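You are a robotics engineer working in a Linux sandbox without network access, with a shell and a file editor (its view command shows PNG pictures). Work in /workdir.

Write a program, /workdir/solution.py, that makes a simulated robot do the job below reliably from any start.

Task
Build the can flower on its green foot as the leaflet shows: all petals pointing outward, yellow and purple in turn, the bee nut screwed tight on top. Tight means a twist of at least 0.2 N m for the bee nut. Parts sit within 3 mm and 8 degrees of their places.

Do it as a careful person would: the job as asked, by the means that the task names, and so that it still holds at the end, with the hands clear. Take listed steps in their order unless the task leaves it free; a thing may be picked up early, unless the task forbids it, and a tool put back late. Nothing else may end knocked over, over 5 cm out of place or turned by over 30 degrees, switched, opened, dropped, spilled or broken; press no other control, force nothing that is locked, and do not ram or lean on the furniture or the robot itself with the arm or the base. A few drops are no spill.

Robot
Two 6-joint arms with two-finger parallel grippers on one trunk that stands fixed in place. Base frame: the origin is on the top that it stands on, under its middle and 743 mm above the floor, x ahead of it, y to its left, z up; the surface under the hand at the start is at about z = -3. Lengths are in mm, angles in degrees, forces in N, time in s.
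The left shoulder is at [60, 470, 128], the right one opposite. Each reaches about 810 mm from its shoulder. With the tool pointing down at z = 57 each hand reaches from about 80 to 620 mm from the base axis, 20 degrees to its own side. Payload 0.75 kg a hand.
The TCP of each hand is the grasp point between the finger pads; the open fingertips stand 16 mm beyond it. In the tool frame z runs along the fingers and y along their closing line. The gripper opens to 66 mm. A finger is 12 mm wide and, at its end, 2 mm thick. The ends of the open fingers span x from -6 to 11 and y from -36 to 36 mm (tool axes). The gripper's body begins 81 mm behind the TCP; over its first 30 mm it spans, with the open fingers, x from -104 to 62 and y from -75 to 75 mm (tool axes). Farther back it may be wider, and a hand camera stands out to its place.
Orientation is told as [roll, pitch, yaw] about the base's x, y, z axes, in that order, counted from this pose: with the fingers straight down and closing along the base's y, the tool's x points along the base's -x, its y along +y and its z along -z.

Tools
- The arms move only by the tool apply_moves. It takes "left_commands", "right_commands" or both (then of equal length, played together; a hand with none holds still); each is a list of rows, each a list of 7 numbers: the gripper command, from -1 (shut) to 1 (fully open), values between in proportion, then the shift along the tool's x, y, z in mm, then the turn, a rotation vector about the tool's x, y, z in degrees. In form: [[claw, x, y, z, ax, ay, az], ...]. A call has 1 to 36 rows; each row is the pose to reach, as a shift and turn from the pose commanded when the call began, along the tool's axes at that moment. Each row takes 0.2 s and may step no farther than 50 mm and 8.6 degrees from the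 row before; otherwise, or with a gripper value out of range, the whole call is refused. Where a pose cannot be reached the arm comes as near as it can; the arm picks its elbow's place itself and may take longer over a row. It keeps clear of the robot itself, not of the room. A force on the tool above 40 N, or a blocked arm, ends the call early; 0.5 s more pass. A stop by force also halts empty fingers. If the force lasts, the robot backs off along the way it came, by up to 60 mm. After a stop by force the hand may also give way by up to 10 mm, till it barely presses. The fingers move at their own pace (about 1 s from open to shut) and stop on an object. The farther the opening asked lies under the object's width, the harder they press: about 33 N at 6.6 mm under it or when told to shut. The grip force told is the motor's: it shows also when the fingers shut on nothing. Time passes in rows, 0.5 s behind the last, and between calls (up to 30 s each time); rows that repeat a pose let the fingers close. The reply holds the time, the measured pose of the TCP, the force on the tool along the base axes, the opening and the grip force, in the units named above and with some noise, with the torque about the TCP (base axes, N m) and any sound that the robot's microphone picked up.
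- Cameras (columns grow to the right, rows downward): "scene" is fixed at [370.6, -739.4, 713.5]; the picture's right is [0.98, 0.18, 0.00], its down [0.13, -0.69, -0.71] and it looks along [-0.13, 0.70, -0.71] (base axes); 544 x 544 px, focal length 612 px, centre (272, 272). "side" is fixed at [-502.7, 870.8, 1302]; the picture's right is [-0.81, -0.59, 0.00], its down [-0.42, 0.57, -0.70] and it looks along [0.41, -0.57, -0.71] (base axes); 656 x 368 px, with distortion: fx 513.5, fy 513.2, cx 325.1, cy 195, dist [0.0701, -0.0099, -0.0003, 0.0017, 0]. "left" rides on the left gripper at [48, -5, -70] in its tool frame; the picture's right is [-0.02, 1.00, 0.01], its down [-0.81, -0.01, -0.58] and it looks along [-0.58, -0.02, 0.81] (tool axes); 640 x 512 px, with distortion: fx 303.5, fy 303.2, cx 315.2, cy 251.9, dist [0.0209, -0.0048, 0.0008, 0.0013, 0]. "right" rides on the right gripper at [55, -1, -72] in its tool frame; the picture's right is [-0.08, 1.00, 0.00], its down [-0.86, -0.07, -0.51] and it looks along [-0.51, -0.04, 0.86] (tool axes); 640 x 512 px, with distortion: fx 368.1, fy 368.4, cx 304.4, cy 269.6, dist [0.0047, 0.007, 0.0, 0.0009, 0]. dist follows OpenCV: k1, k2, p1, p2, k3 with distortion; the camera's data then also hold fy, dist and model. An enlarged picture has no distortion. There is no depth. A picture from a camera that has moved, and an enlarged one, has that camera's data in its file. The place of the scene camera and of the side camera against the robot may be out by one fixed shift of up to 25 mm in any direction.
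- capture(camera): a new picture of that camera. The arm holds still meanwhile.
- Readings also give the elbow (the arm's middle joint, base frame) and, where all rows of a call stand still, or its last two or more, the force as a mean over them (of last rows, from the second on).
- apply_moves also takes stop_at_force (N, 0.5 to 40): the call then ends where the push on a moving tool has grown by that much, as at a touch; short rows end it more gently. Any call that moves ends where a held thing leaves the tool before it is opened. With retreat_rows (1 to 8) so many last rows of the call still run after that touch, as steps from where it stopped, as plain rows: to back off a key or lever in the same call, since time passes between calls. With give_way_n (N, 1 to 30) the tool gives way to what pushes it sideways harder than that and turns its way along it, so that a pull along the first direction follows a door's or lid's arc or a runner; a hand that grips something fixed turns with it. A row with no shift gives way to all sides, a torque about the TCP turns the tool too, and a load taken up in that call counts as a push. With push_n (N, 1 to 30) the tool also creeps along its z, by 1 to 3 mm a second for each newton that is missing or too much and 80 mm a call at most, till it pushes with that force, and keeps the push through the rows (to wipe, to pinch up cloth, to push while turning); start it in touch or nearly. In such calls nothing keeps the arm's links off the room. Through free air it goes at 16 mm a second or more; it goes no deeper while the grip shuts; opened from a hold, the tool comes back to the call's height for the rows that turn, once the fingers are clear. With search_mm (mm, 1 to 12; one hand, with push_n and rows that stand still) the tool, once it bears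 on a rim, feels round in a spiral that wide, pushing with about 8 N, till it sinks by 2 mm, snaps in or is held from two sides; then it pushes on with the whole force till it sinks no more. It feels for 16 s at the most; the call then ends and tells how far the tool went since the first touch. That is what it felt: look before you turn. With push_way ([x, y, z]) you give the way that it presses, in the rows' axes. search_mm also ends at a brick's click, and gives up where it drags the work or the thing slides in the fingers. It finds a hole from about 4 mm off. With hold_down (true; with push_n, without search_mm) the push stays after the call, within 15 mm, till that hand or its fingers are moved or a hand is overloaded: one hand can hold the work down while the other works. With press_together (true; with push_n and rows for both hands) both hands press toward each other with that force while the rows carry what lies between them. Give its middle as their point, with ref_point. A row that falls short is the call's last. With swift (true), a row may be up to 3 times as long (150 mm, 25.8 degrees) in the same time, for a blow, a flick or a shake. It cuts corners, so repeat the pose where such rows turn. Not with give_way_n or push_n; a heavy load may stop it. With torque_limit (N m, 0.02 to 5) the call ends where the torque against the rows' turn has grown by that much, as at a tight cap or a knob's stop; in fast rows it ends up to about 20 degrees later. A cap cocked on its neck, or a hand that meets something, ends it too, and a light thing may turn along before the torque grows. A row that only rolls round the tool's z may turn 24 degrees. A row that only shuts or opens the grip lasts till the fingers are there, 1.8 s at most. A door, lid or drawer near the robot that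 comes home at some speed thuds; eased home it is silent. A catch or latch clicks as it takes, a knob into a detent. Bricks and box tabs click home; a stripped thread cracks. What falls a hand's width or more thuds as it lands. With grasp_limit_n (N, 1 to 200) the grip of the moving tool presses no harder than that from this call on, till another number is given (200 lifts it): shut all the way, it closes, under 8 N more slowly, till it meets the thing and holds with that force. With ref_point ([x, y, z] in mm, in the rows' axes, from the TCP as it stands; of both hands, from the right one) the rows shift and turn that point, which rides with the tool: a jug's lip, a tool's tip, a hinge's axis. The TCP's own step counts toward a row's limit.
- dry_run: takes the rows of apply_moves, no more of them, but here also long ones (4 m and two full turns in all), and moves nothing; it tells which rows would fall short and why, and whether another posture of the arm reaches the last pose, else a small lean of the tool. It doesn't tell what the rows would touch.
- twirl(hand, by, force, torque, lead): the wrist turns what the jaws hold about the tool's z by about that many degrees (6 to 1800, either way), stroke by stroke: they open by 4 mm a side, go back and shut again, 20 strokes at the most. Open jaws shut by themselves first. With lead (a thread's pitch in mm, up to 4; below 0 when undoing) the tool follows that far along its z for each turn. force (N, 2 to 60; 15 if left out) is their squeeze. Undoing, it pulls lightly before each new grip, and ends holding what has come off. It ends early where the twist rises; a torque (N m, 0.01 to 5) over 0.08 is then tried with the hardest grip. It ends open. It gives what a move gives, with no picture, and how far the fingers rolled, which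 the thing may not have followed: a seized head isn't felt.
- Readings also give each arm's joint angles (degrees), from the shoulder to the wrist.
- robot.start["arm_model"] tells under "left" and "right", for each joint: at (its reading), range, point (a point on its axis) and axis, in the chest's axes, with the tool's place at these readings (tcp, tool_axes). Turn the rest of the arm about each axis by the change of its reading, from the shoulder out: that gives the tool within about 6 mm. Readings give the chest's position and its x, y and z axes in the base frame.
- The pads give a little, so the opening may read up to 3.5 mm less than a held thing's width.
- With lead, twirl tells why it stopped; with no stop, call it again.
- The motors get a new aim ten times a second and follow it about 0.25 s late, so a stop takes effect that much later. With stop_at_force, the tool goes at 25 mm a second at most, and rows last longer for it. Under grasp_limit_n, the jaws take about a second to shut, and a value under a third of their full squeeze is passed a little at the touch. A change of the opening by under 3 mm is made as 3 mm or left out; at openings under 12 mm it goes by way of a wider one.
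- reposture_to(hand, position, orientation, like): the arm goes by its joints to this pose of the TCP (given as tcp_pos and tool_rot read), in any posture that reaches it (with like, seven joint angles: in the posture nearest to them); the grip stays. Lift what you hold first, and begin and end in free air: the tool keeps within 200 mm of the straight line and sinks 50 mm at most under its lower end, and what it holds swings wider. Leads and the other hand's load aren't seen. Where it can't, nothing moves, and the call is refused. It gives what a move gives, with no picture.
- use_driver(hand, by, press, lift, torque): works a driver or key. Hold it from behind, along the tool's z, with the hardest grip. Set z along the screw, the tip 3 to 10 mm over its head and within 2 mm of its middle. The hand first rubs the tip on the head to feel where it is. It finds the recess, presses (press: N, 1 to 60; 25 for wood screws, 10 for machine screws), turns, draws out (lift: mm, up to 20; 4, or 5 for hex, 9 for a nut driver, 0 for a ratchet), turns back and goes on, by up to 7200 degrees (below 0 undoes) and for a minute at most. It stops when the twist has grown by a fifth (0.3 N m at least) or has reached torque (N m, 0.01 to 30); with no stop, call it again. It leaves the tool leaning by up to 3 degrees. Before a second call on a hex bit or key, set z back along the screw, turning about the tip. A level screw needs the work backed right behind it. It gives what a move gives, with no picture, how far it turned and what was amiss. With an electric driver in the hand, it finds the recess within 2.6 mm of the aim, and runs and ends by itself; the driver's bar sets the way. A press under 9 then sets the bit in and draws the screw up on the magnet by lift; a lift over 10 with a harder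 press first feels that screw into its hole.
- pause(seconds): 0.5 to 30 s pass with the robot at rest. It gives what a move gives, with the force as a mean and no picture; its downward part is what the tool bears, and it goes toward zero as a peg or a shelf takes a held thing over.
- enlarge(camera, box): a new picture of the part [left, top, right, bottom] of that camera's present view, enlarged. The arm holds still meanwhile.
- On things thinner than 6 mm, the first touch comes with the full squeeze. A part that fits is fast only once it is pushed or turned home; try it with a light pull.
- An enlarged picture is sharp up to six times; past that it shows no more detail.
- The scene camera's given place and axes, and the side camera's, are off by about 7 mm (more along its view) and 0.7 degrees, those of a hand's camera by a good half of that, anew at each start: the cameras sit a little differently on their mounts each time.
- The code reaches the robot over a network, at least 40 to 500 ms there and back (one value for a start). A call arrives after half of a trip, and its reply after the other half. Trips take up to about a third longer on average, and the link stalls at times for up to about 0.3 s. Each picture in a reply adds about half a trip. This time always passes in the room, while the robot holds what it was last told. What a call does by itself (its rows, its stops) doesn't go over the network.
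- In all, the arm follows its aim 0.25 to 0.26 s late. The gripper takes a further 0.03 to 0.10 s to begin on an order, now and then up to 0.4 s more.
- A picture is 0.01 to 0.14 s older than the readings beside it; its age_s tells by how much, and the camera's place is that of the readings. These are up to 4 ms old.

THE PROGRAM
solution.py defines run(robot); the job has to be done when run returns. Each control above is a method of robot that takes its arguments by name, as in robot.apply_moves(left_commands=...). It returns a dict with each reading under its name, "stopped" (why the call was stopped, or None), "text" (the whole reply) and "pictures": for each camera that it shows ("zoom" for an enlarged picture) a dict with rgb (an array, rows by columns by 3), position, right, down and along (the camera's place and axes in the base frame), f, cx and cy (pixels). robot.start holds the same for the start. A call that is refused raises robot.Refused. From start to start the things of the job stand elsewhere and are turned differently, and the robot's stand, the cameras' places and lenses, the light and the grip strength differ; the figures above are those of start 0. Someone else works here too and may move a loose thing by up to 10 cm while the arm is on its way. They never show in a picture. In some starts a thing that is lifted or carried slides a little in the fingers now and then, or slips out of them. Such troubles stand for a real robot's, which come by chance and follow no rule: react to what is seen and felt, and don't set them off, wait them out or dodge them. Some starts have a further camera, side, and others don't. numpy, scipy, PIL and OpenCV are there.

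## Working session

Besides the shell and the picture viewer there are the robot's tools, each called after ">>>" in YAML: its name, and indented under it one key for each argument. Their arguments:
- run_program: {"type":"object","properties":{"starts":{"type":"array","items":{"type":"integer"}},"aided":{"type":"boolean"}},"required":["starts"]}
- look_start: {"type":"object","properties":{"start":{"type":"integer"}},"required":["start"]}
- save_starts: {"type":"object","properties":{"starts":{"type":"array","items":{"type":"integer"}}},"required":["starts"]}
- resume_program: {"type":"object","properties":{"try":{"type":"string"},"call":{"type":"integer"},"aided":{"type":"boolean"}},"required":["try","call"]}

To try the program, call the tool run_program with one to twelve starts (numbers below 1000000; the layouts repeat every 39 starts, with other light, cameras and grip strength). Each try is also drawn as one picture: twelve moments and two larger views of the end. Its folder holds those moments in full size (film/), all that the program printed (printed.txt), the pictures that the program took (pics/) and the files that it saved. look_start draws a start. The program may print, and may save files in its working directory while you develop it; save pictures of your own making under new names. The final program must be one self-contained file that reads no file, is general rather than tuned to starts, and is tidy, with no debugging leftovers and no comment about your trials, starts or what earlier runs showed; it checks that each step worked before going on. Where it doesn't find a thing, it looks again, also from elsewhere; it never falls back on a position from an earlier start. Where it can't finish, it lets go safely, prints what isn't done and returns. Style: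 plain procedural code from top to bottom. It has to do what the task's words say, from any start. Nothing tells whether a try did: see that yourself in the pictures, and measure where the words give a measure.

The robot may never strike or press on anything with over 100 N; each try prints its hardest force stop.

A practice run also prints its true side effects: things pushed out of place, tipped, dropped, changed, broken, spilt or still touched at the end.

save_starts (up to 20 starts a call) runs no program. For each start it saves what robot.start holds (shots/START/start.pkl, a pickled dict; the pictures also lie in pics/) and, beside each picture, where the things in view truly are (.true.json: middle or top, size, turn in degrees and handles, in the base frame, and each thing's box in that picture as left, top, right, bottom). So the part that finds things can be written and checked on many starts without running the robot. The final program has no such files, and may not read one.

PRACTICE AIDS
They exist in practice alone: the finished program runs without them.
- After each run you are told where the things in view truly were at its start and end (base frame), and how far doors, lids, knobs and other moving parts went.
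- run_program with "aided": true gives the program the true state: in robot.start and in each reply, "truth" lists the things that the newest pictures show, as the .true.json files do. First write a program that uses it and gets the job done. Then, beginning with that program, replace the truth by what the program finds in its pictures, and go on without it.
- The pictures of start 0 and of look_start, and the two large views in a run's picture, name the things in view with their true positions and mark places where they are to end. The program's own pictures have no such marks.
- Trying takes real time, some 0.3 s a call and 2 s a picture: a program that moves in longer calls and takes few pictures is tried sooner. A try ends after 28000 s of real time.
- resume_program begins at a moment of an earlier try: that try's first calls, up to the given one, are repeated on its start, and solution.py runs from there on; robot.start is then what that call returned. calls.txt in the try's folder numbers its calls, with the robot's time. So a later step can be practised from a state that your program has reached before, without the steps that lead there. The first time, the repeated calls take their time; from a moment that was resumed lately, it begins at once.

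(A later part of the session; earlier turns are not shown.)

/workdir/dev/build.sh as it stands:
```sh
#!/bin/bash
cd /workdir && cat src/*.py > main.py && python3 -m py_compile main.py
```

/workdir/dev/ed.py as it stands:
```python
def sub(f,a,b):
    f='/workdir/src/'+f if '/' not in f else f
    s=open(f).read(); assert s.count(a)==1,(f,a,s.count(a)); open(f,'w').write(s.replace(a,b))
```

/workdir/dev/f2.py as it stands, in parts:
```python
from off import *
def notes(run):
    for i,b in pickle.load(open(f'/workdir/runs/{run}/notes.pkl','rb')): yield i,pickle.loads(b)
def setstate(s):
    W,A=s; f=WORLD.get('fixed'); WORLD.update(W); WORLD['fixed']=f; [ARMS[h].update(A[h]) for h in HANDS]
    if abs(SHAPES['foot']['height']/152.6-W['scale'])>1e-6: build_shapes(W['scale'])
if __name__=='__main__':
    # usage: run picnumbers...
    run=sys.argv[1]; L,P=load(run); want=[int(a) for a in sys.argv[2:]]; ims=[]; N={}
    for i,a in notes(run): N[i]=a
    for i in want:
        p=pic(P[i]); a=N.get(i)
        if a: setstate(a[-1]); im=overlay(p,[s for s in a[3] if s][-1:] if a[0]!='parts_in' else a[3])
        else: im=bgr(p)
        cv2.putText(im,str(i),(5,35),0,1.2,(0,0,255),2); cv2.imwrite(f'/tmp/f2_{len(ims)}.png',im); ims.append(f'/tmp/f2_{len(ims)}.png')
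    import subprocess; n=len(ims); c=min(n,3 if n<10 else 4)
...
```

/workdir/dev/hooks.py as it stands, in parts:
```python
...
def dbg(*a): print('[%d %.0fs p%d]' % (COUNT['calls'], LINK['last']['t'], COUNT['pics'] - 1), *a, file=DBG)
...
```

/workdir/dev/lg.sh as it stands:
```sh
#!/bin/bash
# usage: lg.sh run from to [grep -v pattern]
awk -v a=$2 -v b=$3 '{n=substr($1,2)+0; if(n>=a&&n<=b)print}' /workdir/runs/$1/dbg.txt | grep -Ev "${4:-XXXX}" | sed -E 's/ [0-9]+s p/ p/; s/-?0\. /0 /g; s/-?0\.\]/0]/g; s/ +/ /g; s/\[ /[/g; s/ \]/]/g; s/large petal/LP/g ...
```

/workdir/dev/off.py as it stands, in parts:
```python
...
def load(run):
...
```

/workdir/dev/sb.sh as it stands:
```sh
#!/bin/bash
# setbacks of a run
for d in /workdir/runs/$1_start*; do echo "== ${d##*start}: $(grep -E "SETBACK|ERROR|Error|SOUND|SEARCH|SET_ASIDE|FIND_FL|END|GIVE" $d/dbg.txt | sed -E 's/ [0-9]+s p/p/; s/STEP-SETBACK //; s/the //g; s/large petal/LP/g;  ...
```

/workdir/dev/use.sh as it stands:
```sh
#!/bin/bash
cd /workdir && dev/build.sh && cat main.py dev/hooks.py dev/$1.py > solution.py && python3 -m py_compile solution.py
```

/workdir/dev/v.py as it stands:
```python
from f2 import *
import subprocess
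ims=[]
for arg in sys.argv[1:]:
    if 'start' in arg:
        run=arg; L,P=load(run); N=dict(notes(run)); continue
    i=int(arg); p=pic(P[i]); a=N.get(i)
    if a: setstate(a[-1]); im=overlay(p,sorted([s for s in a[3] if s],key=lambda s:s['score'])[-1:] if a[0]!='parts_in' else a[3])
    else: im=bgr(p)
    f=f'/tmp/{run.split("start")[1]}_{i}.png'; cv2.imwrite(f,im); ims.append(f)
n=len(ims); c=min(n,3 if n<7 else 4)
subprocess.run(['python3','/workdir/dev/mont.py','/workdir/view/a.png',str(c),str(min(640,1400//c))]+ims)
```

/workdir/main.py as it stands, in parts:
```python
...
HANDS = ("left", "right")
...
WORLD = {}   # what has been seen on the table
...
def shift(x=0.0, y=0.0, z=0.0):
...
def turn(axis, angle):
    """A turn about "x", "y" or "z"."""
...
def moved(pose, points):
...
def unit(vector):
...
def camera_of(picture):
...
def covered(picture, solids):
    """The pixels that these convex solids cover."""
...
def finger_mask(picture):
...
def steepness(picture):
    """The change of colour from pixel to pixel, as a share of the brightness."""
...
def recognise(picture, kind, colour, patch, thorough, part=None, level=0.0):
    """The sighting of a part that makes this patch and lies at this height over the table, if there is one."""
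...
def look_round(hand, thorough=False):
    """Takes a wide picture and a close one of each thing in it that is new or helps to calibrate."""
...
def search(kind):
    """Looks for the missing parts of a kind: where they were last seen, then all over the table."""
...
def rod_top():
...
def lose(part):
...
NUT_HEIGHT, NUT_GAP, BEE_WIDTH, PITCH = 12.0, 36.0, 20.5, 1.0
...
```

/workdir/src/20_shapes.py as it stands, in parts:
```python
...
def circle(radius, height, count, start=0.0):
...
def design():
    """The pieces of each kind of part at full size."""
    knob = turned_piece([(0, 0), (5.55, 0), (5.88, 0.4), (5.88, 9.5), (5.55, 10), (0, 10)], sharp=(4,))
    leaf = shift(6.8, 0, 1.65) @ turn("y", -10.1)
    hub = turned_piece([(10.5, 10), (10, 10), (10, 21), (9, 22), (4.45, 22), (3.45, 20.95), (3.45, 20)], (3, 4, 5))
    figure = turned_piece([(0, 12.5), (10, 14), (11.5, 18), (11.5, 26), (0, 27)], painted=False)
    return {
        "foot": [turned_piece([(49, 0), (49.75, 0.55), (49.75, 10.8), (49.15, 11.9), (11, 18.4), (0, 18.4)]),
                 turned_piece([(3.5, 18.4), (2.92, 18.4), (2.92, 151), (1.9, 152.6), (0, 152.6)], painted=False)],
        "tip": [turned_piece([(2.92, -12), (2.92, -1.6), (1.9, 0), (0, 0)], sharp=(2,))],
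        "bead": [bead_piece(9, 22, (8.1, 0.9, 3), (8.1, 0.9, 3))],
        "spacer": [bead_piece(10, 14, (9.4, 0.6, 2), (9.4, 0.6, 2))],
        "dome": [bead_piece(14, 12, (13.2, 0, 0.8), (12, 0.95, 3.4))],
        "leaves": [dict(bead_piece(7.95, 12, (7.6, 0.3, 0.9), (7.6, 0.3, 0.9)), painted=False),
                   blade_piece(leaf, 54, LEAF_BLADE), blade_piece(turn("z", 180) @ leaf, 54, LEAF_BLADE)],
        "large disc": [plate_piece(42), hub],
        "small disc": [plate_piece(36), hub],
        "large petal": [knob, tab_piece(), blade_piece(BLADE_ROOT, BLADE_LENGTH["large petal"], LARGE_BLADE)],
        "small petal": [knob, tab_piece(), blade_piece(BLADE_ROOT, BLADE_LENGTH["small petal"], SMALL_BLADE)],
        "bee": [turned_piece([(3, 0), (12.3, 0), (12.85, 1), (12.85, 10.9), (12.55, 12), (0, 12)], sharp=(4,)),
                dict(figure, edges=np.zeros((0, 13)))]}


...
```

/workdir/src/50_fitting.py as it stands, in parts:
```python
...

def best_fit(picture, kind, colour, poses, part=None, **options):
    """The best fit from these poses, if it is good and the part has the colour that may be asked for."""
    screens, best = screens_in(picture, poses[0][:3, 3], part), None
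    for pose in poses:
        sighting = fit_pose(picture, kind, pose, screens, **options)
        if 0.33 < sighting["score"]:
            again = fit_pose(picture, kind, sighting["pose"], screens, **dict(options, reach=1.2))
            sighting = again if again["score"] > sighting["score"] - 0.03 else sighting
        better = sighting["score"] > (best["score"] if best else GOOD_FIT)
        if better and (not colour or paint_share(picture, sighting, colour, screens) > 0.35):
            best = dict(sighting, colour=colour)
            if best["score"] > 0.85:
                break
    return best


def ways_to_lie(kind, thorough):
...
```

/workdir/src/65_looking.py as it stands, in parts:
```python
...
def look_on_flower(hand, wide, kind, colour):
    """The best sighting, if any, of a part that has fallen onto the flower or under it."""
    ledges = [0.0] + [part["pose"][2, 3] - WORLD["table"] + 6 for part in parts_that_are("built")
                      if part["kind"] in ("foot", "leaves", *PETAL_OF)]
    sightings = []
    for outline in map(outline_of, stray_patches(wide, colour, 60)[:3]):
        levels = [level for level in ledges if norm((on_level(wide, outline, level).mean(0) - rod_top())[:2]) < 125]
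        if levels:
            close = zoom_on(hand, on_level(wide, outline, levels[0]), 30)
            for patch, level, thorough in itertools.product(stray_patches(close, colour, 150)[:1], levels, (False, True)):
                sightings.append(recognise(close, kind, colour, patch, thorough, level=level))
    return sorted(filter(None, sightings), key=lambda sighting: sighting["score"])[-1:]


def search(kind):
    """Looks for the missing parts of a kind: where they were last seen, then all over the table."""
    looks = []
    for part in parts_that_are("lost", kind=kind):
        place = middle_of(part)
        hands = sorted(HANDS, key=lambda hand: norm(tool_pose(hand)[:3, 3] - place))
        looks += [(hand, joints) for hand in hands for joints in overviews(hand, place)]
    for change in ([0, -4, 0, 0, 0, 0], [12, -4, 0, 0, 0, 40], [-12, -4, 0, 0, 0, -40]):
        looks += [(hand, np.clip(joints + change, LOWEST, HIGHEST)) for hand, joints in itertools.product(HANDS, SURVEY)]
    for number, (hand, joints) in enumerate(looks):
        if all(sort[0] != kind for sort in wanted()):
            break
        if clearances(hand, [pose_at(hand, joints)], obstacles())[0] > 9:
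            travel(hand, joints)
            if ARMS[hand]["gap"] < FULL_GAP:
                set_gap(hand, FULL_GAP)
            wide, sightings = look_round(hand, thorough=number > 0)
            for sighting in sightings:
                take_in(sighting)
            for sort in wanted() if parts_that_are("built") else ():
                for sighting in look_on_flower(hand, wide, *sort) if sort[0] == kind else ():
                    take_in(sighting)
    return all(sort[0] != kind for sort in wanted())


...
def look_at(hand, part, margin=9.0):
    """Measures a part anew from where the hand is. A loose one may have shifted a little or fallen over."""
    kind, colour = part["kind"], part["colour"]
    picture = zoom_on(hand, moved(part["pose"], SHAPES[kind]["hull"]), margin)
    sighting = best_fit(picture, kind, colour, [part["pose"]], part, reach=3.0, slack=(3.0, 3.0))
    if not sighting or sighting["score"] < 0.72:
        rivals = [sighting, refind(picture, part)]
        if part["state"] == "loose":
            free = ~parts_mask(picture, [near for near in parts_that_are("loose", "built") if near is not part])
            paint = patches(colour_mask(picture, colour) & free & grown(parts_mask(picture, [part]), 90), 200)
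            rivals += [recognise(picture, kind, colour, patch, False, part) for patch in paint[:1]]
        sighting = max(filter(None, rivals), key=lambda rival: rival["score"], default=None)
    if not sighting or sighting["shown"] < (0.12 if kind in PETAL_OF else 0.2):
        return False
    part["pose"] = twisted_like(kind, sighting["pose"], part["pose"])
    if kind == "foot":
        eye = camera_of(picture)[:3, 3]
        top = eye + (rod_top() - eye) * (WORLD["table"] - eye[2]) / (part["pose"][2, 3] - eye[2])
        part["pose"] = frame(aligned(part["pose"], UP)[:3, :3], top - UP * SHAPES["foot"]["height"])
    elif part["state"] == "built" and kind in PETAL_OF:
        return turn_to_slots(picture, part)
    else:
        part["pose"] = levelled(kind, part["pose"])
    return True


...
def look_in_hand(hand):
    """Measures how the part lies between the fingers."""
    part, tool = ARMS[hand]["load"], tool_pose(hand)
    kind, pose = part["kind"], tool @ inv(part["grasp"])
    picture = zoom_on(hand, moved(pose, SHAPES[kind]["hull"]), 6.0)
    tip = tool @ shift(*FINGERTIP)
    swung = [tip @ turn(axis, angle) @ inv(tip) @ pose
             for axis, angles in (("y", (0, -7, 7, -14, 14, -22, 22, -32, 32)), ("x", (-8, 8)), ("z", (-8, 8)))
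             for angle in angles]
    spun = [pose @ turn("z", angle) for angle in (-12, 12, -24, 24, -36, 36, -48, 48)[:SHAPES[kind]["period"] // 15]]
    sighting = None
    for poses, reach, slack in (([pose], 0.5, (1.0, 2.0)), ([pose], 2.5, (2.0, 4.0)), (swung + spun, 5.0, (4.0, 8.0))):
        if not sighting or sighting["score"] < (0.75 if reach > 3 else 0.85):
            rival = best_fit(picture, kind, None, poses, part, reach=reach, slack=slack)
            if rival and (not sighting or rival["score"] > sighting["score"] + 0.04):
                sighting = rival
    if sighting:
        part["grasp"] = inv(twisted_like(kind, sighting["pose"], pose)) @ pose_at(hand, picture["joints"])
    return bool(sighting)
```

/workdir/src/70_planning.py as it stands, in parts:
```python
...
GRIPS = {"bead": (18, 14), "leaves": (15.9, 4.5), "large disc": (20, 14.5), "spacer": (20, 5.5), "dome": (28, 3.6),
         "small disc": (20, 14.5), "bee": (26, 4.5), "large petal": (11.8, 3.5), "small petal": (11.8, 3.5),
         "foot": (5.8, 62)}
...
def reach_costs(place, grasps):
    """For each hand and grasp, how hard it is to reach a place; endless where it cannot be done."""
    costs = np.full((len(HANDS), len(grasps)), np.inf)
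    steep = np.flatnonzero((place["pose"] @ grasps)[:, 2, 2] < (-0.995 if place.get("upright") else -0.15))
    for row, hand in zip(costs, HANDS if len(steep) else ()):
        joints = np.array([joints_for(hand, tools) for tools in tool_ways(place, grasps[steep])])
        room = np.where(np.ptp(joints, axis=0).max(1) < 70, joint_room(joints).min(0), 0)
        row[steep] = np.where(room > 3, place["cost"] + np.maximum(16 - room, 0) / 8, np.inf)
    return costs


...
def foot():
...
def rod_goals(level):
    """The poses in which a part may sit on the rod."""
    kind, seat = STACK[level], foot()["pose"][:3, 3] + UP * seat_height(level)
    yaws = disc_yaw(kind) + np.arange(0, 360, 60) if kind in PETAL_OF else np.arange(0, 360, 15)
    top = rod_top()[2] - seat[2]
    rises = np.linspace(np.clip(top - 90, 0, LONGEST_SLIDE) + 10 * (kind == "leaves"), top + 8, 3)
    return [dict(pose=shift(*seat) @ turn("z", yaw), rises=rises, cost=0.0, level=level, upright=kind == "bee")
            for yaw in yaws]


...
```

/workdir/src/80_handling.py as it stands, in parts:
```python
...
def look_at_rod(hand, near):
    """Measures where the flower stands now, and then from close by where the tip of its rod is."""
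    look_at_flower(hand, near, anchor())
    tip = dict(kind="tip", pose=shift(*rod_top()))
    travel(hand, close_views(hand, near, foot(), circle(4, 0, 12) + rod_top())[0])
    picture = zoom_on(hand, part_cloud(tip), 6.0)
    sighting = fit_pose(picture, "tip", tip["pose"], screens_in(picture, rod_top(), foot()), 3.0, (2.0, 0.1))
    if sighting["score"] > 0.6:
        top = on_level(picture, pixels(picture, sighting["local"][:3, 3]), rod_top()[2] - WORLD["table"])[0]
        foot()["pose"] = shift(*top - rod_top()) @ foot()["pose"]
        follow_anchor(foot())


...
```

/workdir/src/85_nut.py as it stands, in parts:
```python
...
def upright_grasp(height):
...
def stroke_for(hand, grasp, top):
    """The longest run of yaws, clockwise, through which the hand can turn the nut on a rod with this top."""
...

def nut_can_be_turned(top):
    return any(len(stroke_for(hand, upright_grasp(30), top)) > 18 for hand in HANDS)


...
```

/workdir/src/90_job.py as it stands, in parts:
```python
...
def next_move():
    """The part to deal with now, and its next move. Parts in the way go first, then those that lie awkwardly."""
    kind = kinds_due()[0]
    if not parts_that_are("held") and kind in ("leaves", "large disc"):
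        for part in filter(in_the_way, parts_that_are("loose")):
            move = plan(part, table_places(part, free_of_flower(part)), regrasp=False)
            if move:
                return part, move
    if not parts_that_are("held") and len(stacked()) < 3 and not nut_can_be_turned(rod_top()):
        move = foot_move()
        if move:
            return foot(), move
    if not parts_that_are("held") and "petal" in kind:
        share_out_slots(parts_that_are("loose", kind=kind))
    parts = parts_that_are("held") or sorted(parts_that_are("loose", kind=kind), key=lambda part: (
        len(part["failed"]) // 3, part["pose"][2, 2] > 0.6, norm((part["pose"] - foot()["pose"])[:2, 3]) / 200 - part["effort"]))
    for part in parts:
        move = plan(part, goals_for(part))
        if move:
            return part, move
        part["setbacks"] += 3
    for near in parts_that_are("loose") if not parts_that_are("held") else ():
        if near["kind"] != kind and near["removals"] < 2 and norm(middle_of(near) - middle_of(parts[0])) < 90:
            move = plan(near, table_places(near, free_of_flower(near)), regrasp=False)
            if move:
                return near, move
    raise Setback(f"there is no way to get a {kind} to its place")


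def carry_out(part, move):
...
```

View /workdir/view/a.png

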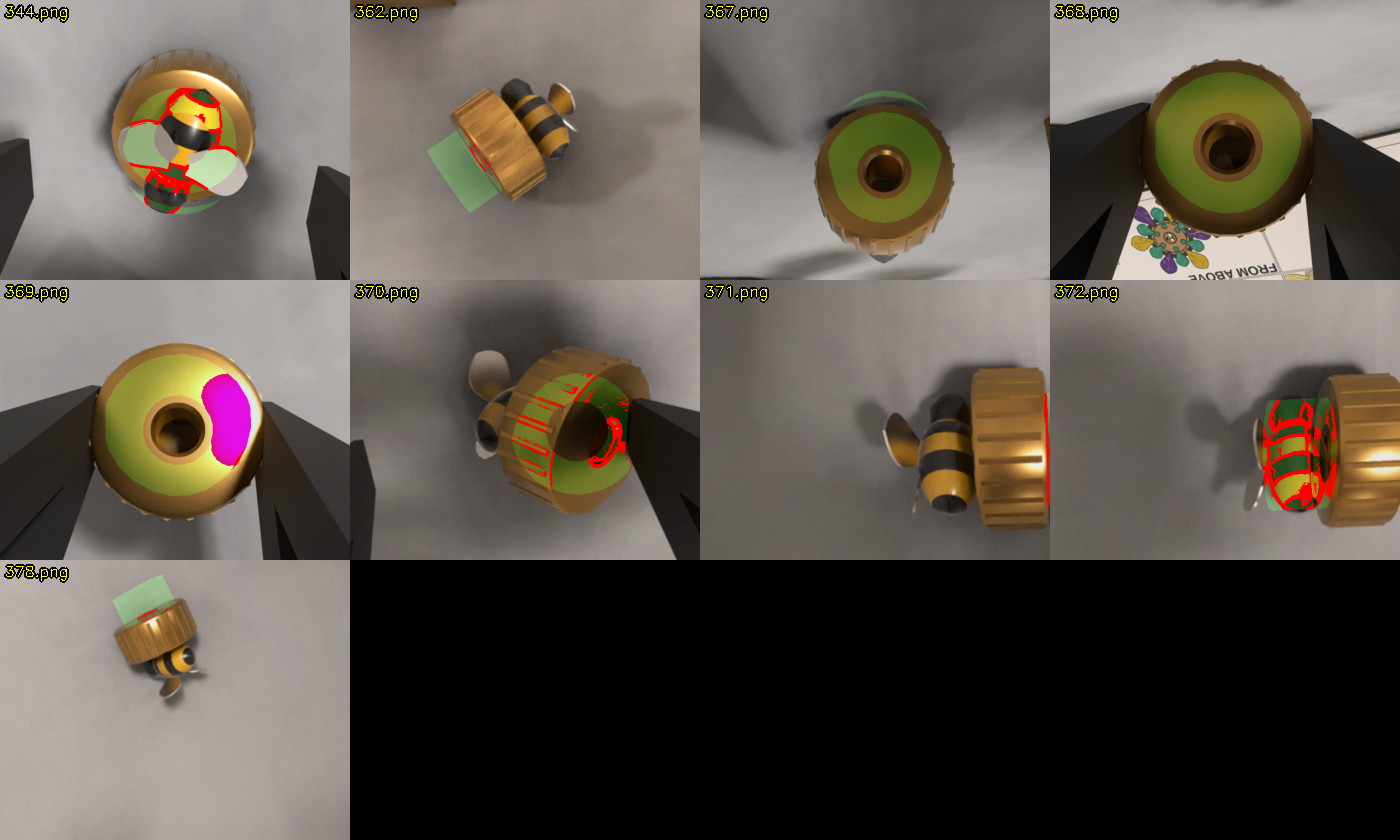

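```bash
cd /workdir/dev && cat > /tmp/e.py <<'EOF'
from ed import sub
sub('50_fitting.py','''def best_fit(picture''','''def right_way_round(picture, sighting):
    """Tells the two faces of a nut on its side apart: the one with the bee is full of sharp edges."""
    over = shift(z=NUT_HEIGHT * WORLD["scale"]) @ turn("x", 180)
    near, far = sorted((sighting["local"], sighting["local"] @ over), key=lambda local: -inv(local)[2, 3])
    figure, face, core, bore = (
        covered(picture, [moved(camera_of(picture) @ near, WORLD["scale"] * np.r_[circle(r, NUT_HEIGHT, 24), circle(r, z, 24)])])
        for r, z in ((9.5, NUT_HEIGHT + 10), (14, NUT_HEIGHT), (11, NUT_HEIGHT), (5, NUT_HEIGHT)))
    per_mm = picture["focal"] / near[2, 3]
    busy = (steepness(picture) * per_mm > 0.35) & figure & (core | ~face) & ~bore & ~finger_mask(picture)
    local = near if busy.sum() > 22 * per_mm ** 2 else far
    return dict(sighting, local=local, pose=camera_of(picture) @ local)


def best_fit(picture''')
sub('50_fitting.py','''                break
    return best
''','''                break
    return right_way_round(picture, best) if best and colour == "brass" and best["pose"][2, 2] < 0.9 else best
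''')
sub('20_shapes.py','(12.55, 12), (0, 12)], sharp=(4,))','(12.55, 12), (0, 12)], sharp=(1, 4))')
sub('65_looking.py','''    for number, (hand, joints) in enumerate(looks):
        if all''','''    for hand, joints in looks:
        if all''')
sub('65_looking.py','look_round(hand, thorough=number > 0)','look_round(hand, thorough=True)')
sub('65_looking.py','''    return sorted(filter(None, sightings), key=lambda sighting: sighting["score"])[-1:]''','''    return sorted((seen for seen in sightings if seen and seen["score"] > 0.67), key=lambda seen: seen["score"])[-1:]''')
sub('65_looking.py','''rivals += [recognise(picture, kind, colour, patch, False, part) for patch in paint[:1]]''','''rivals += [recognise(picture, kind, colour, patch, rare, part) for patch in paint[:1] for rare in (False, True)]''')
sub('65_looking.py','''(0, -7, 7, -14, 14, -22, 22, -32, 32)), ("x"''','''(0, -7, 7, -14, 14, -22, 22, -32, 32, -44, 44, -56, 56)), ("x"''')
sub('90_job.py','''                return near, move
    raise''','''                return near, move
    if parts[0]["state"] == "loose" and parts[0]["setbacks"] > 14:
        lose(parts[0])
    raise''')
EOF
python3 - < /tmp/e.py; cd ..; dev/sb.sh 038 40; for s in 7 9; do n=$(grep -m1 'dome did not' runs/038_start$s/dbg.txt | sed -E 's/\[([0-9]+).*/\1/'); dev/lg.sh 038_start$s $((n-25)) $((n+22)); done
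```

```text
== 10: [204p151] SET_ASIDE right [225p154] SET_ASIDE right [404p197] LP has slid in fingers [545p240] small disc has slid in fingers [629p255] SP is not held well [631p255] SP has slipped [644p266] SEARCH SP True calls 13 [971p337] END [] 0 [0.44] 
== 11: [211p154] SET_ASIDE right [229p157] SET_ASIDE left [322p174] large disc did not go in [384p186] LP is not held well [386p186] LP has slipped [394p192] SEARCH LP True calls 8 [428p197] LP is not held well [430p197] LP has slipped [438p203] SEARCH LP True calls 8 [466p208] LP did not go in [919p329] no room to turn nut [919p329] no room to turn nut [919p329] no room to turn nut [919p329] no room to turn nut [926p330] SET_ASIDE right [937p332] no room to turn nut [937p332] no room to turn nut [937p332] no room to turn nut [1051p352] END [] 0 [0.42] 
== 12: [232p181] SET_ASIDE left [392p218] LP did not go in [401p221] LP did not go in [410p224] LP did not go in [415p227] way is out of reach [421p228] SET_ASIDE left [446p233] LP did not go in [455p236] LP did not go in [459p238] flower has been moved [477p241] LP did not go in [483p242] SET_ASIDE left [498p246] LP has slid in fingers [501p247] stopped in row 4 (left hand): held thing left tool; commande [503p247] LP has slipped [505p247] END ['LP'] 14 [0.0] 
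== 13: [223p170] SET_ASIDE right [238p172] SP is not held well [244p173] SET_ASIDE left [477p220] LP did not go in [656p275] SEARCH SP True calls 15 [686p280] SP is not held well [694p284] SP is not seen in hand [702p288] SP is not seen in hand [710p292] SP is not seen in hand [716p295] SP is not seen in hand [723p296] SET_ASIDE left [764p307] SP is not held well [772p311] SP is not seen in hand [780p315] SP is not seen in hand [788p319] SP is not seen in hand [794p322] SP is not seen in hand [802p323] SET_ASIDE left [815p325] SP is not held well [821p328] SP is not seen in hand [829p332] SP is not seen in hand [835p335] SP is not seen in hand [843p339] SP is not seen in hand [851p340] SET_ASIDE left [863p342] SP is not held well [869p345] SP is not seen in hand [877p349] SP is not seen in hand [883p352] SP is not seen in hand [890p353] SET_ASIDE left [892p353] END ['SP'] 7 [0.0] 
== 2: [207p153] SET_ASIDE left [228p156] SET_ASIDE left [252p161] leaves did not go in [265p164] leaves did not go in [908p320] flower has been moved [924p327] END [] 0 [0.42] 
== 7: [198p148] SP is not held well [200p148] SP has slipped [219p151] SET_ASIDE left [239p154] SET_ASIDE left [587p243] SEARCH SP True calls 6 [671p258] SP did not go in [705p265] SP is not held well [711p268] SP is not seen in hand [717p271] SP is not seen in hand [723p274] SP is not seen in hand [729p277] SP is not seen in hand [732p278] SET_ASIDE left stopped in row 3 (left hand): held thing left [732p278] stopped in row 3 (left hand): held thing left tool; commande [734p278] SP has slipped [740p282] SEARCH SP True calls 6 [994p333] dome did not go in [1007p336] dome did not go in [1013p339] dome has slid in fingers [1035p344] stopped in row 5 (left hand): held thing left tool; command [1037p344] bee has slipped [1065p366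] SEARCH bee True calls 28 [1104p372] bee is not where it was [1113p379] SEARCH bee True calls 9 [1113p379] no way to get a bee [1113p379] no way to get a bee [1113p379] no way to get a bee [1113p379] no way to get a bee [1113p379] no way to get a bee [1113p379] no way to get a bee [1113p379] no way to get a bee [1113p379] no way to get a bee [1113p379] no way to get a bee [1113p379] no way to get a bee [1113p379] no way to get a bee [1115p379] END ['bee'] 1 [0.0] 
== 8: [213p159] SET_ASIDE left [408p203] LP did not go in [419p206] LP did not go in [576p253] small disc did not go in [911p323] stopped in row 2 (left hand): force on tool passed its limit [949p326] flower has been moved [965p333] END [] 0 [0.5] 
== 9: [217p150] SET_ASIDE left [223p153] leaves is not where it was [232p160] SEARCH leaves True calls 9 [346p189] LP has slid in fingers [609p262] SP did not go in [648p272] SP did not go in [743p296] SP did not go in [797p312] dome did not go in [809p315] dome did not go in [942p335] flower has been moved [958p342] END [] 0 [0.52] 
[973 p329] settle 1.5 3 [-1.5 -2.7 0.4] [0.1 -0.1 0.3]
[974 p329] settle 0.8 0 [0.6 -0.5 0.3] 
[975 p329] dip 4.3 [0.1 0.4 -1.8]
[976 p329] dip -1.8 [0.1 0.2 0.8]
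[979 p330] in_hand T [0.89/0.86] gap 26.3 [0.3 -0.2 -0.1] [0.2 0.2 0]
[979 p330] MOVE dome orange held [471. 140 -4.] tilt 0 0.0 l az 0 lean -16 steps 1 
[981 p331] look_at small disc T [0.83/0.57] [-0.9 1.5 -2.5] [-1. 0.4 -0.3]
[983 p332] tip 1.00/1.00 [0.1 -1.1 0]
[985 p333] in_hand T [0.90/0.86] gap 26.0 [0.1 0.2 0.1] [-1. -0.5 0.3]
[991 p333] settle 0.5 5 [1.1 0.1 1.2] [0.1 -0.1 2.6]
[992 p333] dip push 14.1 [0.2 -0.2 3.3]
[993 p333] dip push 4.8 [0.1 -0.2 4.8]
[994 p333] STEP-SETBACK the dome did not go in
[994 p333] MOVE dome orange held [471. 140 -4.] tilt 0 0.0 l az 0 lean -15 steps 1 
[996 p334] look_at small disc T [0.92/0.53] [-0.1 0.8 -0.2] [0 0 -0.4]
[998 p335] tip 0.98/1.00 [-0.4 0.1 0]
[1000 p336] in_hand T [0.88/0.85] gap 26.0 [0.5 -0.1 -0.4] [0.3 4.6 -0.1]
[1004 p336] settle 0.5 3 [0.1 0.5 0] [-0.2 -0.4 0.7]
[1005 p336] dip push 12.2 [0.6 -0.9 3.4]
[1006 p336] dip push 4.9 [0.7 -1.6 4.3]
[1007 p336] STEP-SETBACK the dome did not go in
[1007 p336] MOVE dome orange held [471. 140 -4.] tilt 0 0.0 l az 0 lean -20 steps 1 
[1009 p337] look_at small disc T [0.88/0.52] [0 0.4 0.2] [0 -0.1 0.6]
[1011 p338] tip 0.96/1.00 [0.1 -0.7 0]
[1013 p339] in_hand T [None, None, 0.82/0.85] gap 26.0 [0.9 0 -0.8] [0 9.6 0]
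[1013 p339] STEP-SETBACK the dome has slid in the fingers
[1013 p339] MOVE dome orange held [471. 140 -4.] tilt 0 0.0 l az 0 lean -30 steps 1 
[1015 p340] look_at small disc T [0.89/0.50] [0 0.6 -0.3] [0.1 -0.1 0.5]
[773 p307] look_at SP T [0.89/0.94] [-0.5 -0.7 0.6] [0.2 -0.2 -2.4]
[773 p307] MOVE dome orange loose [392. 112. -2.] tilt 0 0.2 l az 0 lean -16 steps 1 
[776 p308] look_at dome T [0.83/1.00] [0 -0.2 -0.3] [0 0.1 0]
[778 p308] settle 1.5 0 [-0.2 0.9 -0.3] 
[779 p308] settle 0.8 0 [0.1 -0.2 0.3] 
[780 p308] dip 4.3 [-0.1 0 -1.4]
[781 p308] dip -1.4 [-0.4 0 0.2]
[784 p309] in_hand T [0.86/0.85] gap 24.9 [-0.3 0.1 0.3] [-0.1 0.3 0]
[784 p309] MOVE dome orange held [392. 112. -2.] tilt 0 0.0 l az 0 lean -16 steps 1 
[786 p310] look_at small disc T [0.90/0.48] [0.7 -2.3 0] [0 0.5 -1.4]
[788 p311] tip 0.98/1.00 [0 -1.5 0]
[790 p312] in_hand T [0.90/0.85] gap 24.9 [-0.1 0 0.1] [0 -0.5 0]
[794 p312] settle 0.5 3 [0.2 0.6 0.1] [-0.1 0.3 -0.6]
[795 p312] dip push 10.9 [0.3 -0.1 3.9]
[796 p312] dip push 5.4 [0.3 -0.1 5.3]
[797 p312] STEP-SETBACK the dome did not go in
[797 p312] MOVE dome orange held [392. 112. -2.] tilt 0 0.0 l az 0 lean -16 steps 1 
[799 p313] look_at small disc T [0.83/0.54] [-0.1 1.4 0.3] [0.1 0 1.]
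[801 p314] tip 1.00/1.00 [0 -0.8 0]
[803 p315] in_hand T [0.87/0.85] gap 24.9 [0.2 0 -0.1] [0.1 2.4 0]
[806 p315] settle 0.5 2 [-1.6 -0.8 -0.2] [0 -0.1 -0.4]
[807 p315] dip push 11.1 [-0.2 -0.2 2.3]
[808 p315] dip push 3.8 [0.1 -0.3 3.2]
[809 p315] STEP-SETBACK the dome did not go in
[809 p315] MOVE dome orange held [392. 112. -2.] tilt 0 0.0 l az 0 lean -18 steps 1 
[811 p316] look_at small disc T [0.90/0.51] [0.2 0.8 -0.2] [-0.2 0.1 0.9]
[813 p317] tip 1.00/1.00 [0.2 -0.3 0]
[815 p318] in_hand T [0.87/0.85] gap 24.9 [0.1 0 0] [-0.1 0.2 0]
[816 p318] settle 0.5 0 [0.3 -0.1 0.6] 
[817 p318] dip push 12.0 [1.2 -0.4 -1.7]
[818 p318] push [-0.2 -0.5 0.1] [8.6, -18.5, 2.4]
```

```bash
cd /workdir/dev && export OMP_NUM_THREADS=1 && ./use.sh full && cat > k2.py <<'EOF'
from f2 import *
import re
for d in sorted(glob.glob('/workdir/runs/%s_start*'%sys.argv[1])):
    run=d.split('/')[-1]; L,P=load(run); N=dict(notes(run)); lines=open(d+'/dbg.txt').read().split('\n'); out=[]
    for i,l in enumerate(lines):
        m=re.search(r'p(\d+)\]   tip (\S+) \[(.*)\]',l)
        if not m: continue
        kind=[x for x in lines[:i] if 'MOVE' in x][-1].split('MOVE ')[1][:7]; c=np.array(m[3].split(),float); k=int(m[1]); a=N[k]; setstate(a[-1]); cam=camera_of(P[k])[:3,3]; v=rod_top()-cam; e=unit(v[:2])
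        nxt=[j for j in range(i,len(lines)) if 'MOVE' in lines[j] or j==len(lines)-1][0]; seg=lines[i:nxt]; bad=any('did not' in x or 'not caught' in x for x in seg)
        dp=[x for x in seg if 'dip push' in x][:1]; dp=np.array(dp[0].split('[')[-1][:-1].split(),float) if dp else np.zeros(3)
        out.append('%s%s el%.0f r%.1f t%.1f|%.1f,%.1f'%('*' if bad else '',kind[:3],np.degrees(np.arctan2(-v[2],norm(v[:2]))),c[:2]@e,e[0]*c[1]-e[1]*c[0],dp[:2]@e,e[0]*dp[1]-e[1]*dp[0]))
    print(run,round(WORLD['scale'],3),'; '.join(out))
EOF
python3 k2.py 038; grep -c -E "(bead|leaves|disc|spacer|dome) did not" ../runs/037*/dbg.txt; python3 -c "
import numpy as np; s=np.load('/workdir/dev/scales.npy')*0.963; print({k:round(s[k],3) for k in (10,11,12,13,2,7,8,9)})"
```

```text
038_start10 0.994 bea el70 r0.0 t0.1|-0.4,0.7; lea el68 r-0.1 t0.1|-0.5,-0.3; bea el78 r-0.6 t-0.2|-0.6,0.4; lar el76 r-0.0 t-0.1|-0.4,0.5; spa el77 r-0.0 t0.2|0.6,0.1; sma el71 r0.1 t0.1|0.0,0.0; sma el70 r1.0 t0.3|0.8,0.2; dom el78 r-0.1 t-0.4|-0.1,0.0; bee el77 r0.4 t0.0|-0.8,-0.0
038_start11 0.981 bea el87 r0.3 t-0.2|-0.2,-0.3; lea el54 r-0.1 t-0.2|0.4,0.3; bea el64 r0.0 t-0.2|0.4,0.0; *lar el59 r0.3 t-0.1|0.2,-0.6; lar el59 r-0.6 t-0.4|0.4,0.3; spa el85 r-0.1 t0.4|-0.5,-0.6; sma el74 r0.1 t-0.8|-0.1,0.5; dom el80 r0.7 t-0.4|-0.3,-0.3; bee el80 r-0.3 t-0.1|-0.7,-0.3
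038_start12 0.946 bea el85 r-0.7 t-0.2|0.0,-0.3; lea el68 r-0.4 t0.1|-0.6,-0.1; bea el43 r2.6 t-0.1|-0.4,-0.2; lar el56 r-0.7 t-0.0|-0.4,-0.7
038_start13 0.965 bea el80 r-0.4 t-0.0|-0.2,0.4; lea el64 r0.0 t0.9|-0.2,0.2; bea el62 r1.0 t0.9|0.6,-0.1; lar el68 r-0.1 t-0.0|-0.4,0.1; spa el71 r0.2 t0.8|0.0,0.4; sma el70 r1.1 t0.4|0.2,0.4
038_start2 0.949 bea el80 r0.3 t-0.1|-0.0,0.2; *lea el60 r1.1 t1.0|-0.8,-1.3; *lea el61 r0.2 t0.7|-1.2,-0.7; lea el58 r0.2 t0.8|0.3,-0.6; bea el79 r-0.5 t-0.2|0.5,-0.8; lar el59 r0.3 t0.1|-0.9,0.0; spa el84 r0.1 t-0.5|0.1,-0.3; sma el59 r0.6 t0.3|0.0,-0.8; dom el54 r1.0 t0.2|-0.6,0.1; bee el80 r0.7 t-0.3|-0.6,-0.2
038_start7 0.988 bea el78 r-0.2 t-0.1|-0.7,-0.4; lea el61 r0.4 t1.0|0.0,-0.3; bea el79 r-0.0 t0.1|0.3,0.5; lar el61 r2.5 t0.3|-1.5,0.7; spa el76 r-0.1 t0.2|-0.9,1.0; sma el76 r-0.1 t-0.2|0.2,0.7; *dom el52 r1.1 t-0.1|0.2,0.2; *dom el65 r-0.2 t-0.4|1.0,0.5; dom el61 r0.6 t-0.4|0.0,0.0; dom el52 r0.5 t-0.3|-0.4,-0.1
038_start8 0.963 bea el85 r-0.2 t-0.1|-0.0,0.6; lea el72 r0.4 t-0.2|0.1,0.1; bea el83 r1.4 t0.2|0.2,0.4; lar el64 r0.1 t0.6|0.5,-0.0; spa el84 r0.2 t0.1|-0.1,-0.7; *sma el62 r1.3 t0.6|1.0,-0.6; sma el57 r1.4 t0.4|-1.3,-0.8; dom el83 r-0.2 t0.4|0.2,0.0; bee el86 r-0.3 t0.1|0.1,-0.7
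038_start9 0.94 bea el85 r0.5 t0.2|0.5,0.1; lea el73 r0.0 t0.2|0.6,-0.8; bea el87 r-0.1 t-0.5|-0.4,0.9; lar el59 r0.4 t-0.2|0.2,-0.6; spa el86 r0.1 t-0.2|-0.5,0.1; sma el60 r0.4 t-0.5|0.5,0.0; *dom el48 r1.5 t-0.3|0.2,0.3; *dom el65 r0.8 t-0.2|0.1,-0.2; dom el62 r0.4 t-0.1|1.1,0.5; bee el80 r0.6 t-0.2|0.1,0.1
../runs/037_start0/dbg.txt:3
../runs/037_start2/dbg.txt:1
../runs/037_start29/dbg.txt:0
../runs/037_start3/dbg.txt:1
../runs/037_start4/dbg.txt:0
../runs/037_start5/dbg.txt:0
../runs/037_start6/dbg.txt:0
../runs/037_start7/dbg.txt:1
{10: np.float64(0.993), 11: np.float64(0.981), 12: np.float64(0.945), 13: np.float64(0.967), 2: np.float64(0.948), 7: np.float64(0.985), 8: np.float64(0.964), 9: np.float64(0.941)}
```

```bash
cd /workdir && dev/lg.sh 038_start11 905 965 'settle|dip|look_at' | cut -c1-110; echo; dev/lg.sh 038_start8 895 950 'settle|look_at SP' | cut -c1-130
```

```text
[906 p327] MOVE bee brass loose [182. -237. -6.] tilt 0 7.4 r az 0 lean -0 steps 2 
[919 p329] in_hand T [0.85/0.59, 0.83/0.59] gap 24.2 [0.3 -0.2 0.1] [0.5 -0.9 0]
[919 p329] MOVE bee brass held [182. -237. -4.] tilt 0 1.4 r az 0 lean 1 steps 1 
[919 p329] STEP-SETBACK there is no room to turn the nut
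[919 p329] MOVE bee brass held [182. -237. -4.] tilt 0 1.6 r az 0 lean 1 steps 1 
[919 p329] STEP-SETBACK there is no room to turn the nut
[919 p329] MOVE bee brass held [182. -237. -4.] tilt 0 1.6 r az 0 lean 1 steps 1 
[919 p329] STEP-SETBACK there is no room to turn the nut
[919 p329] MOVE bee brass held [182. -237. -4.] tilt 0 3.9 r az 0 lean 1 steps 1 
[919 p329] STEP-SETBACK there is no room to turn the nut
[921 p330] in_hand T [0.79/0.59, 0.88/0.57] gap 24.2 [-0.1 0.1 0.2] [-0.4 0 0]
[926 p330] SET_ASIDE right None calls 7
[926 p330] MOVE bee brass loose [191. -219. -6.] tilt 0 7.4 r az 0 lean -0 steps 2 
[937 p332] in_hand T [0.80/0.58, 0.82/0.58] gap 24.2 [-0.4 -0.1 1.2] [-0.4 -0.8 0]
[937 p332] MOVE bee brass held [191. -219. -4.] tilt 0 4.0 r az -0 lean 1 steps 1 
[937 p332] STEP-SETBACK there is no room to turn the nut
[937 p332] MOVE bee brass held [191. -219. -4.] tilt 0 6.5 r az -0 lean 1 steps 1 
[937 p332] STEP-SETBACK there is no room to turn the nut
[937 p332] MOVE bee brass held [191. -219. -4.] tilt 0 6.6 r az -0 lean 1 steps 1 
[937 p332] STEP-SETBACK there is no room to turn the nut
[937 p332] MOVE bee brass held [191. -219. -4.] tilt 0 7.4 r az -0 lean 1 steps 2 
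[939 p333] in_hand T [0.82/0.57, 0.80/0.57] gap 23.9 [0 0 -0.1] [0.2 0.1 0]
[945 p333] MOVE bee brass loose [130 -100 -6.] tilt 0 0.3 l az -150 lean -0 steps 1 
[958 p335] in_hand T [0.86/0.70] gap 24.5 [0.1 -0.1 -0.6] [0.2 -0.8 0]
[958 p335] MOVE bee brass held [130 -101. -6.] tilt 0 0.0 l az -150 lean 1 steps 1 
[962 p337] tip 1.00/1.00 [0 -0.3 0]
[964 p338] in_hand T [0.75/0.72, 0.77/0.75] gap 24.5 [0 -0.1 -0.2] [0.4 0.1 0]

[895 p323] look_at bee T [0.78/1.00] [-1.4 -0.4 -0.7] [0 0 0]
[902 p323] dip push 6.0 [-0.8 -0.5 3.1]
[904 p323] screw 0 T -0.01 [-0.2 -0.3 -0.2] Fz 15.4 gap 16.8 rise 1.1
[905 p323] screw 0 T 0.03 [-0.2 -0.3 -0.3] Fz 20.1 gap 16.8 rise 1.1
[906 p323] screw 0 T 0.03 [-0.2 -0.3 -0.4] Fz 22.0 gap 16.8 rise 1.1
[907 p323] screw 0 T -0.06 [-0.3 -0.3 -0.5] Fz 19.3 gap 16.8 rise 1.1
[908 p323] screw 0 T -0.08 [-0.3 -0.3 -0.5] Fz 28.5 gap 16.8 rise 1.1
[909 p323] STOPPED apply_moves stopped in row 2 (left hand): the force on the tool passed its limit at 40 N (the readings are from
[909 p323] screw 6 T stopped in row 2 (left hand): the force on the tool passed its limit at 40 N (the readings are from after the
[911 p323] SCREW_NUT stopped in row 2 (left hand): the force on the tool passed its limit at 40 N (the readings are from after the
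[911 p323] STEP-SETBACK stopped in row 2 (left hand): the force on the tool passed its limit at 40 N (the readings are from after 
[911 p323] SCREW_NUT
[913 p324] look_at bee T [0.79/1.00] [-3.2 -0.9 0.9] [0 0 0]
[921 p324] screw 70 T 0.22 [1.4 0.2 -0.8] Fz -0.3 gap 23.5 rise 2.0
[923 p324] screw 0 T 0.01 [0.6 0.2 1.5] Fz -2.2 gap 35.6 rise 2.0
[924 p325] look_at bee T [0.79/1.00] [2.2 -0.3 -1.1] [0 0 0]
[935 p325] dip push 6.0 [-0.1 -0.2 2.8]
[937 p325] screw 0 T -0.01 [-0.3 0.4 -0.3] Fz 10.7 gap 16.8 rise 0.9
[938 p325] screw 0 T -0.04 [-0.3 0.4 -0.3] Fz 15.6 gap 16.8 rise 0.9
[939 p325] screw 0 T -0.01 [-0.3 0.3 -0.4] Fz 20.9 gap 16.8 rise 0.9
[940 p325] screw 0 T -0.05 [-0.3 0.3 -0.5] Fz 29.5 gap 16.8 rise 0.9
[941 p325] screw 6 T 0.12 [0 1.1 -0.5] Fz 17.1 gap 16.8 rise 0.9
[942 p325] screw 12 T 0.26 [0.5 1.7 -0.5] Fz 21.4 gap 16.5 rise 0.9
[943 p325] screw 18 T 0.33 [0.8 1.8 -0.5] Fz 20.9 gap 16.5 rise 0.9
[944 p325] screw 24 T 0.41 [0.8 1.8 -0.8] Fz 21.4 gap 16.5 rise 0.9
[945 p325] screw 30 T 0.5 [1.2 1.8 -0.8] Fz 20.5 gap 16.5 rise 0.9
[947 p325] INSPECT
[949 p326] look_at small disc T [0.72/0.21, 0.72/0.21] [0.3 -0.7 0.8] [-0.2 0.3 -27.]
[949 p326] INSPECT the flower has been moved
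[949 p326] STEP-SETBACK the flower has been moved
[949 p326] INSPECT
```

```bash
cd /workdir/dev && cat > /tmp/e.py <<'EOF'
from ed import sub
sub('70_planning.py','''        row[steep] = np.where(room > 3, place["cost"]''','''        row[steep] = np.where((room > 3) & (hand in place.get("hands", HANDS)), place["cost"]''')
sub('70_planning.py','''    return [dict(pose=shift(*seat) @ turn("z", yaw), rises=rises, cost=0.0, level=level, upright=kind == "bee")
''','''    hands = turning_hands(rod_top(), 12) if kind == "bee" else HANDS
    return [dict(pose=shift(*seat) @ turn("z", yaw), rises=rises, cost=0.0, level=level, upright=kind == "bee", hands=hands)
''')
sub('85_nut.py','''def nut_can_be_turned(top):
    return any(len(stroke_for(hand, upright_grasp(30), top)) > 18 for hand in HANDS)
''','''def turning_hands(top, least, height=GRIPS["bee"][1]):
    """The hands that can turn the nut by at least so many tens of degrees in one stroke."""
    return [hand for hand in HANDS if len(stroke_for(hand, upright_grasp(height), top)) >= least]


def nut_can_be_turned(top):
    return bool(turning_hands(top, 19, height=30))
''')
sub('80_handling.py','''        foot()["pose"] = shift(*top - rod_top()) @ foot()["pose"]
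''','''        ray = top - camera_of(picture)[:3, 3]
        doubt = np.eye(2) + 5 * np.outer(ray[:2], ray[:2]) / ray[2] ** 2
        foot()["pose"] = shift(*np.linalg.solve(doubt, (top - rod_top())[:2])) @ foot()["pose"]
''')
EOF
python3 - < /tmp/e.py; ./use.sh full; cd ..; dev/lg.sh 038_start11 372 445 'settle|parts_in' | cut -c1-110; dev/lg.sh 038_start7 185 200 'settle'| cut -c1-110;  dev/lg.sh 038_start10 617 631 'settle'| cut -c1-110; cd dev; python3 v.py 038_start11 186 196 197 038_start7 148 038_start10 255 038_start7 265
```

```text
[373 p185] look_at LP T [None, 0.77/1.00, None] [-9.7 -2.8 -0.3] [4. 11.8 5.]
[373 p185] MOVE LP yellow loose [403. -59. 0] tilt 89 17.2 l az -105 lean -65 steps 1 3
[376 p186] look_at LP T [0.67/1.00, 0.72/1.00, 0.59/1.00] [0.3 -1.1 0] [0.9 -0.1 -4.3]
[381 p186] dip 2.3 [-0.2 1. 3.4]
[382 p186] dip 3.4 [-1.4 2.7 -0.8]
[384 p186] STEP-SETBACK the LP is not held well
[386 p186] NOTE_SLIP left the LP has slipped out of the fingers calls 2
[386 p186] STEP-SETBACK the LP has slipped out of the fingers
[394 p192] SEARCH LP T calls 8
[394 p192] MOVE LP yellow loose [396. -84. 0] tilt 92 26.7 r az -90 lean -74 steps 2 
[397 p193] look_at LP False [None, None, None] [0 0 0] [0 0 0]
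[399 p194] look_at LP T [0.75/1.00] [0.8 0.9 1.] [-1.6 0.9 -16.1]
[403 p194] dip 3.4 [0.8 0.9 0.6]
[406 p195] in_hand T [0.64/0.85, 0.67/0.77, 0.75/0.70] gap 0.0 [-0.6 -0.1 -0.8] [-0.8 7.9 -1.4]
[406 p195] MOVE LP yellow held [397. -83. 1.] tilt 91 21.1 r az -96 lean -87 steps 2 
[408 p196] in_hand T [0.72/0.80, 0.77/0.73] gap 0.0 [-0.3 -0.4 2.3] [-0.6 5.9 0.2]
[410 p196] dip push 5.7 [2.2 0.7 -0.1]
[411 p196] dip push 2.4 [2.2 1. 1.]
[413 p196] MOVE LP yellow loose [417. -68. 1.] tilt 90 12.1 l az 75 lean 65 steps 1 2
[416 p197] look_at LP T [0.76/1.00] [-2.3 -1.4 -1.2] [-0.8 -1.8 -0.1]
[423 p197] dip 3.0 [0.1 1. -1.6]
[424 p197] dip -1.6 [0.6 -0.1 1.8]
[425 p197] dip 1.8 [0.4 0.8 3.2]
[426 p197] dip 3.2 [0.2 0.9 2.5]
[428 p197] STEP-SETBACK the LP is not held well
[430 p197] NOTE_SLIP left the LP has slipped out of the fingers calls 2
[430 p197] STEP-SETBACK the LP has slipped out of the fingers
[438 p203] SEARCH LP T calls 8
[438 p203] MOVE LP yellow loose [416. -71. 3.] tilt 89 13.8 l az 75 lean 54 steps 1 3
[440 p204] look_at LP T [0.79/0.96] [0.1 -0.1 -2.9] [1.2 0.4 -3.1]
[187 p147] look_at bead T [0.95/0.78] [-1.9 0.8 0.9] [0 0 0]
[187 p147] MOVE SP teal loose [488. -49. 5.] tilt 0 5.4 r az 30 lean 8 steps 1 
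[189 p148] look_at SP T [0.67/0.92, 0.69/0.92, 0.67/0.92] [0.4 1. -0.4] [0 -0.3 0.4]
[195 p148] dip 2.5 [-0.2 0.3 -2.9]
[196 p148] dip -2.9 [0.9 1.1 0.7]
[198 p148] STEP-SETBACK the SP is not held well
[200 p148] NOTE_SLIP right the SP has slipped out of the fingers calls 2
[200 p148] STEP-SETBACK the SP has slipped out of the fingers
[200 p148] MOVE SP teal loose [343. 95. 5.] tilt 1 4.0 l az -180 lean -0 steps 1 
[626 p255] dip 4.4 [0 -0.6 1.7]
[627 p255] dip 1.7 [-0.1 -1.1 -0.4]
[629 p255] STEP-SETBACK the SP is not held well
[631 p255] NOTE_SLIP right the SP has slipped out of the fingers calls 2
[631 p255] STEP-SETBACK the SP has slipped out of the fingers
```

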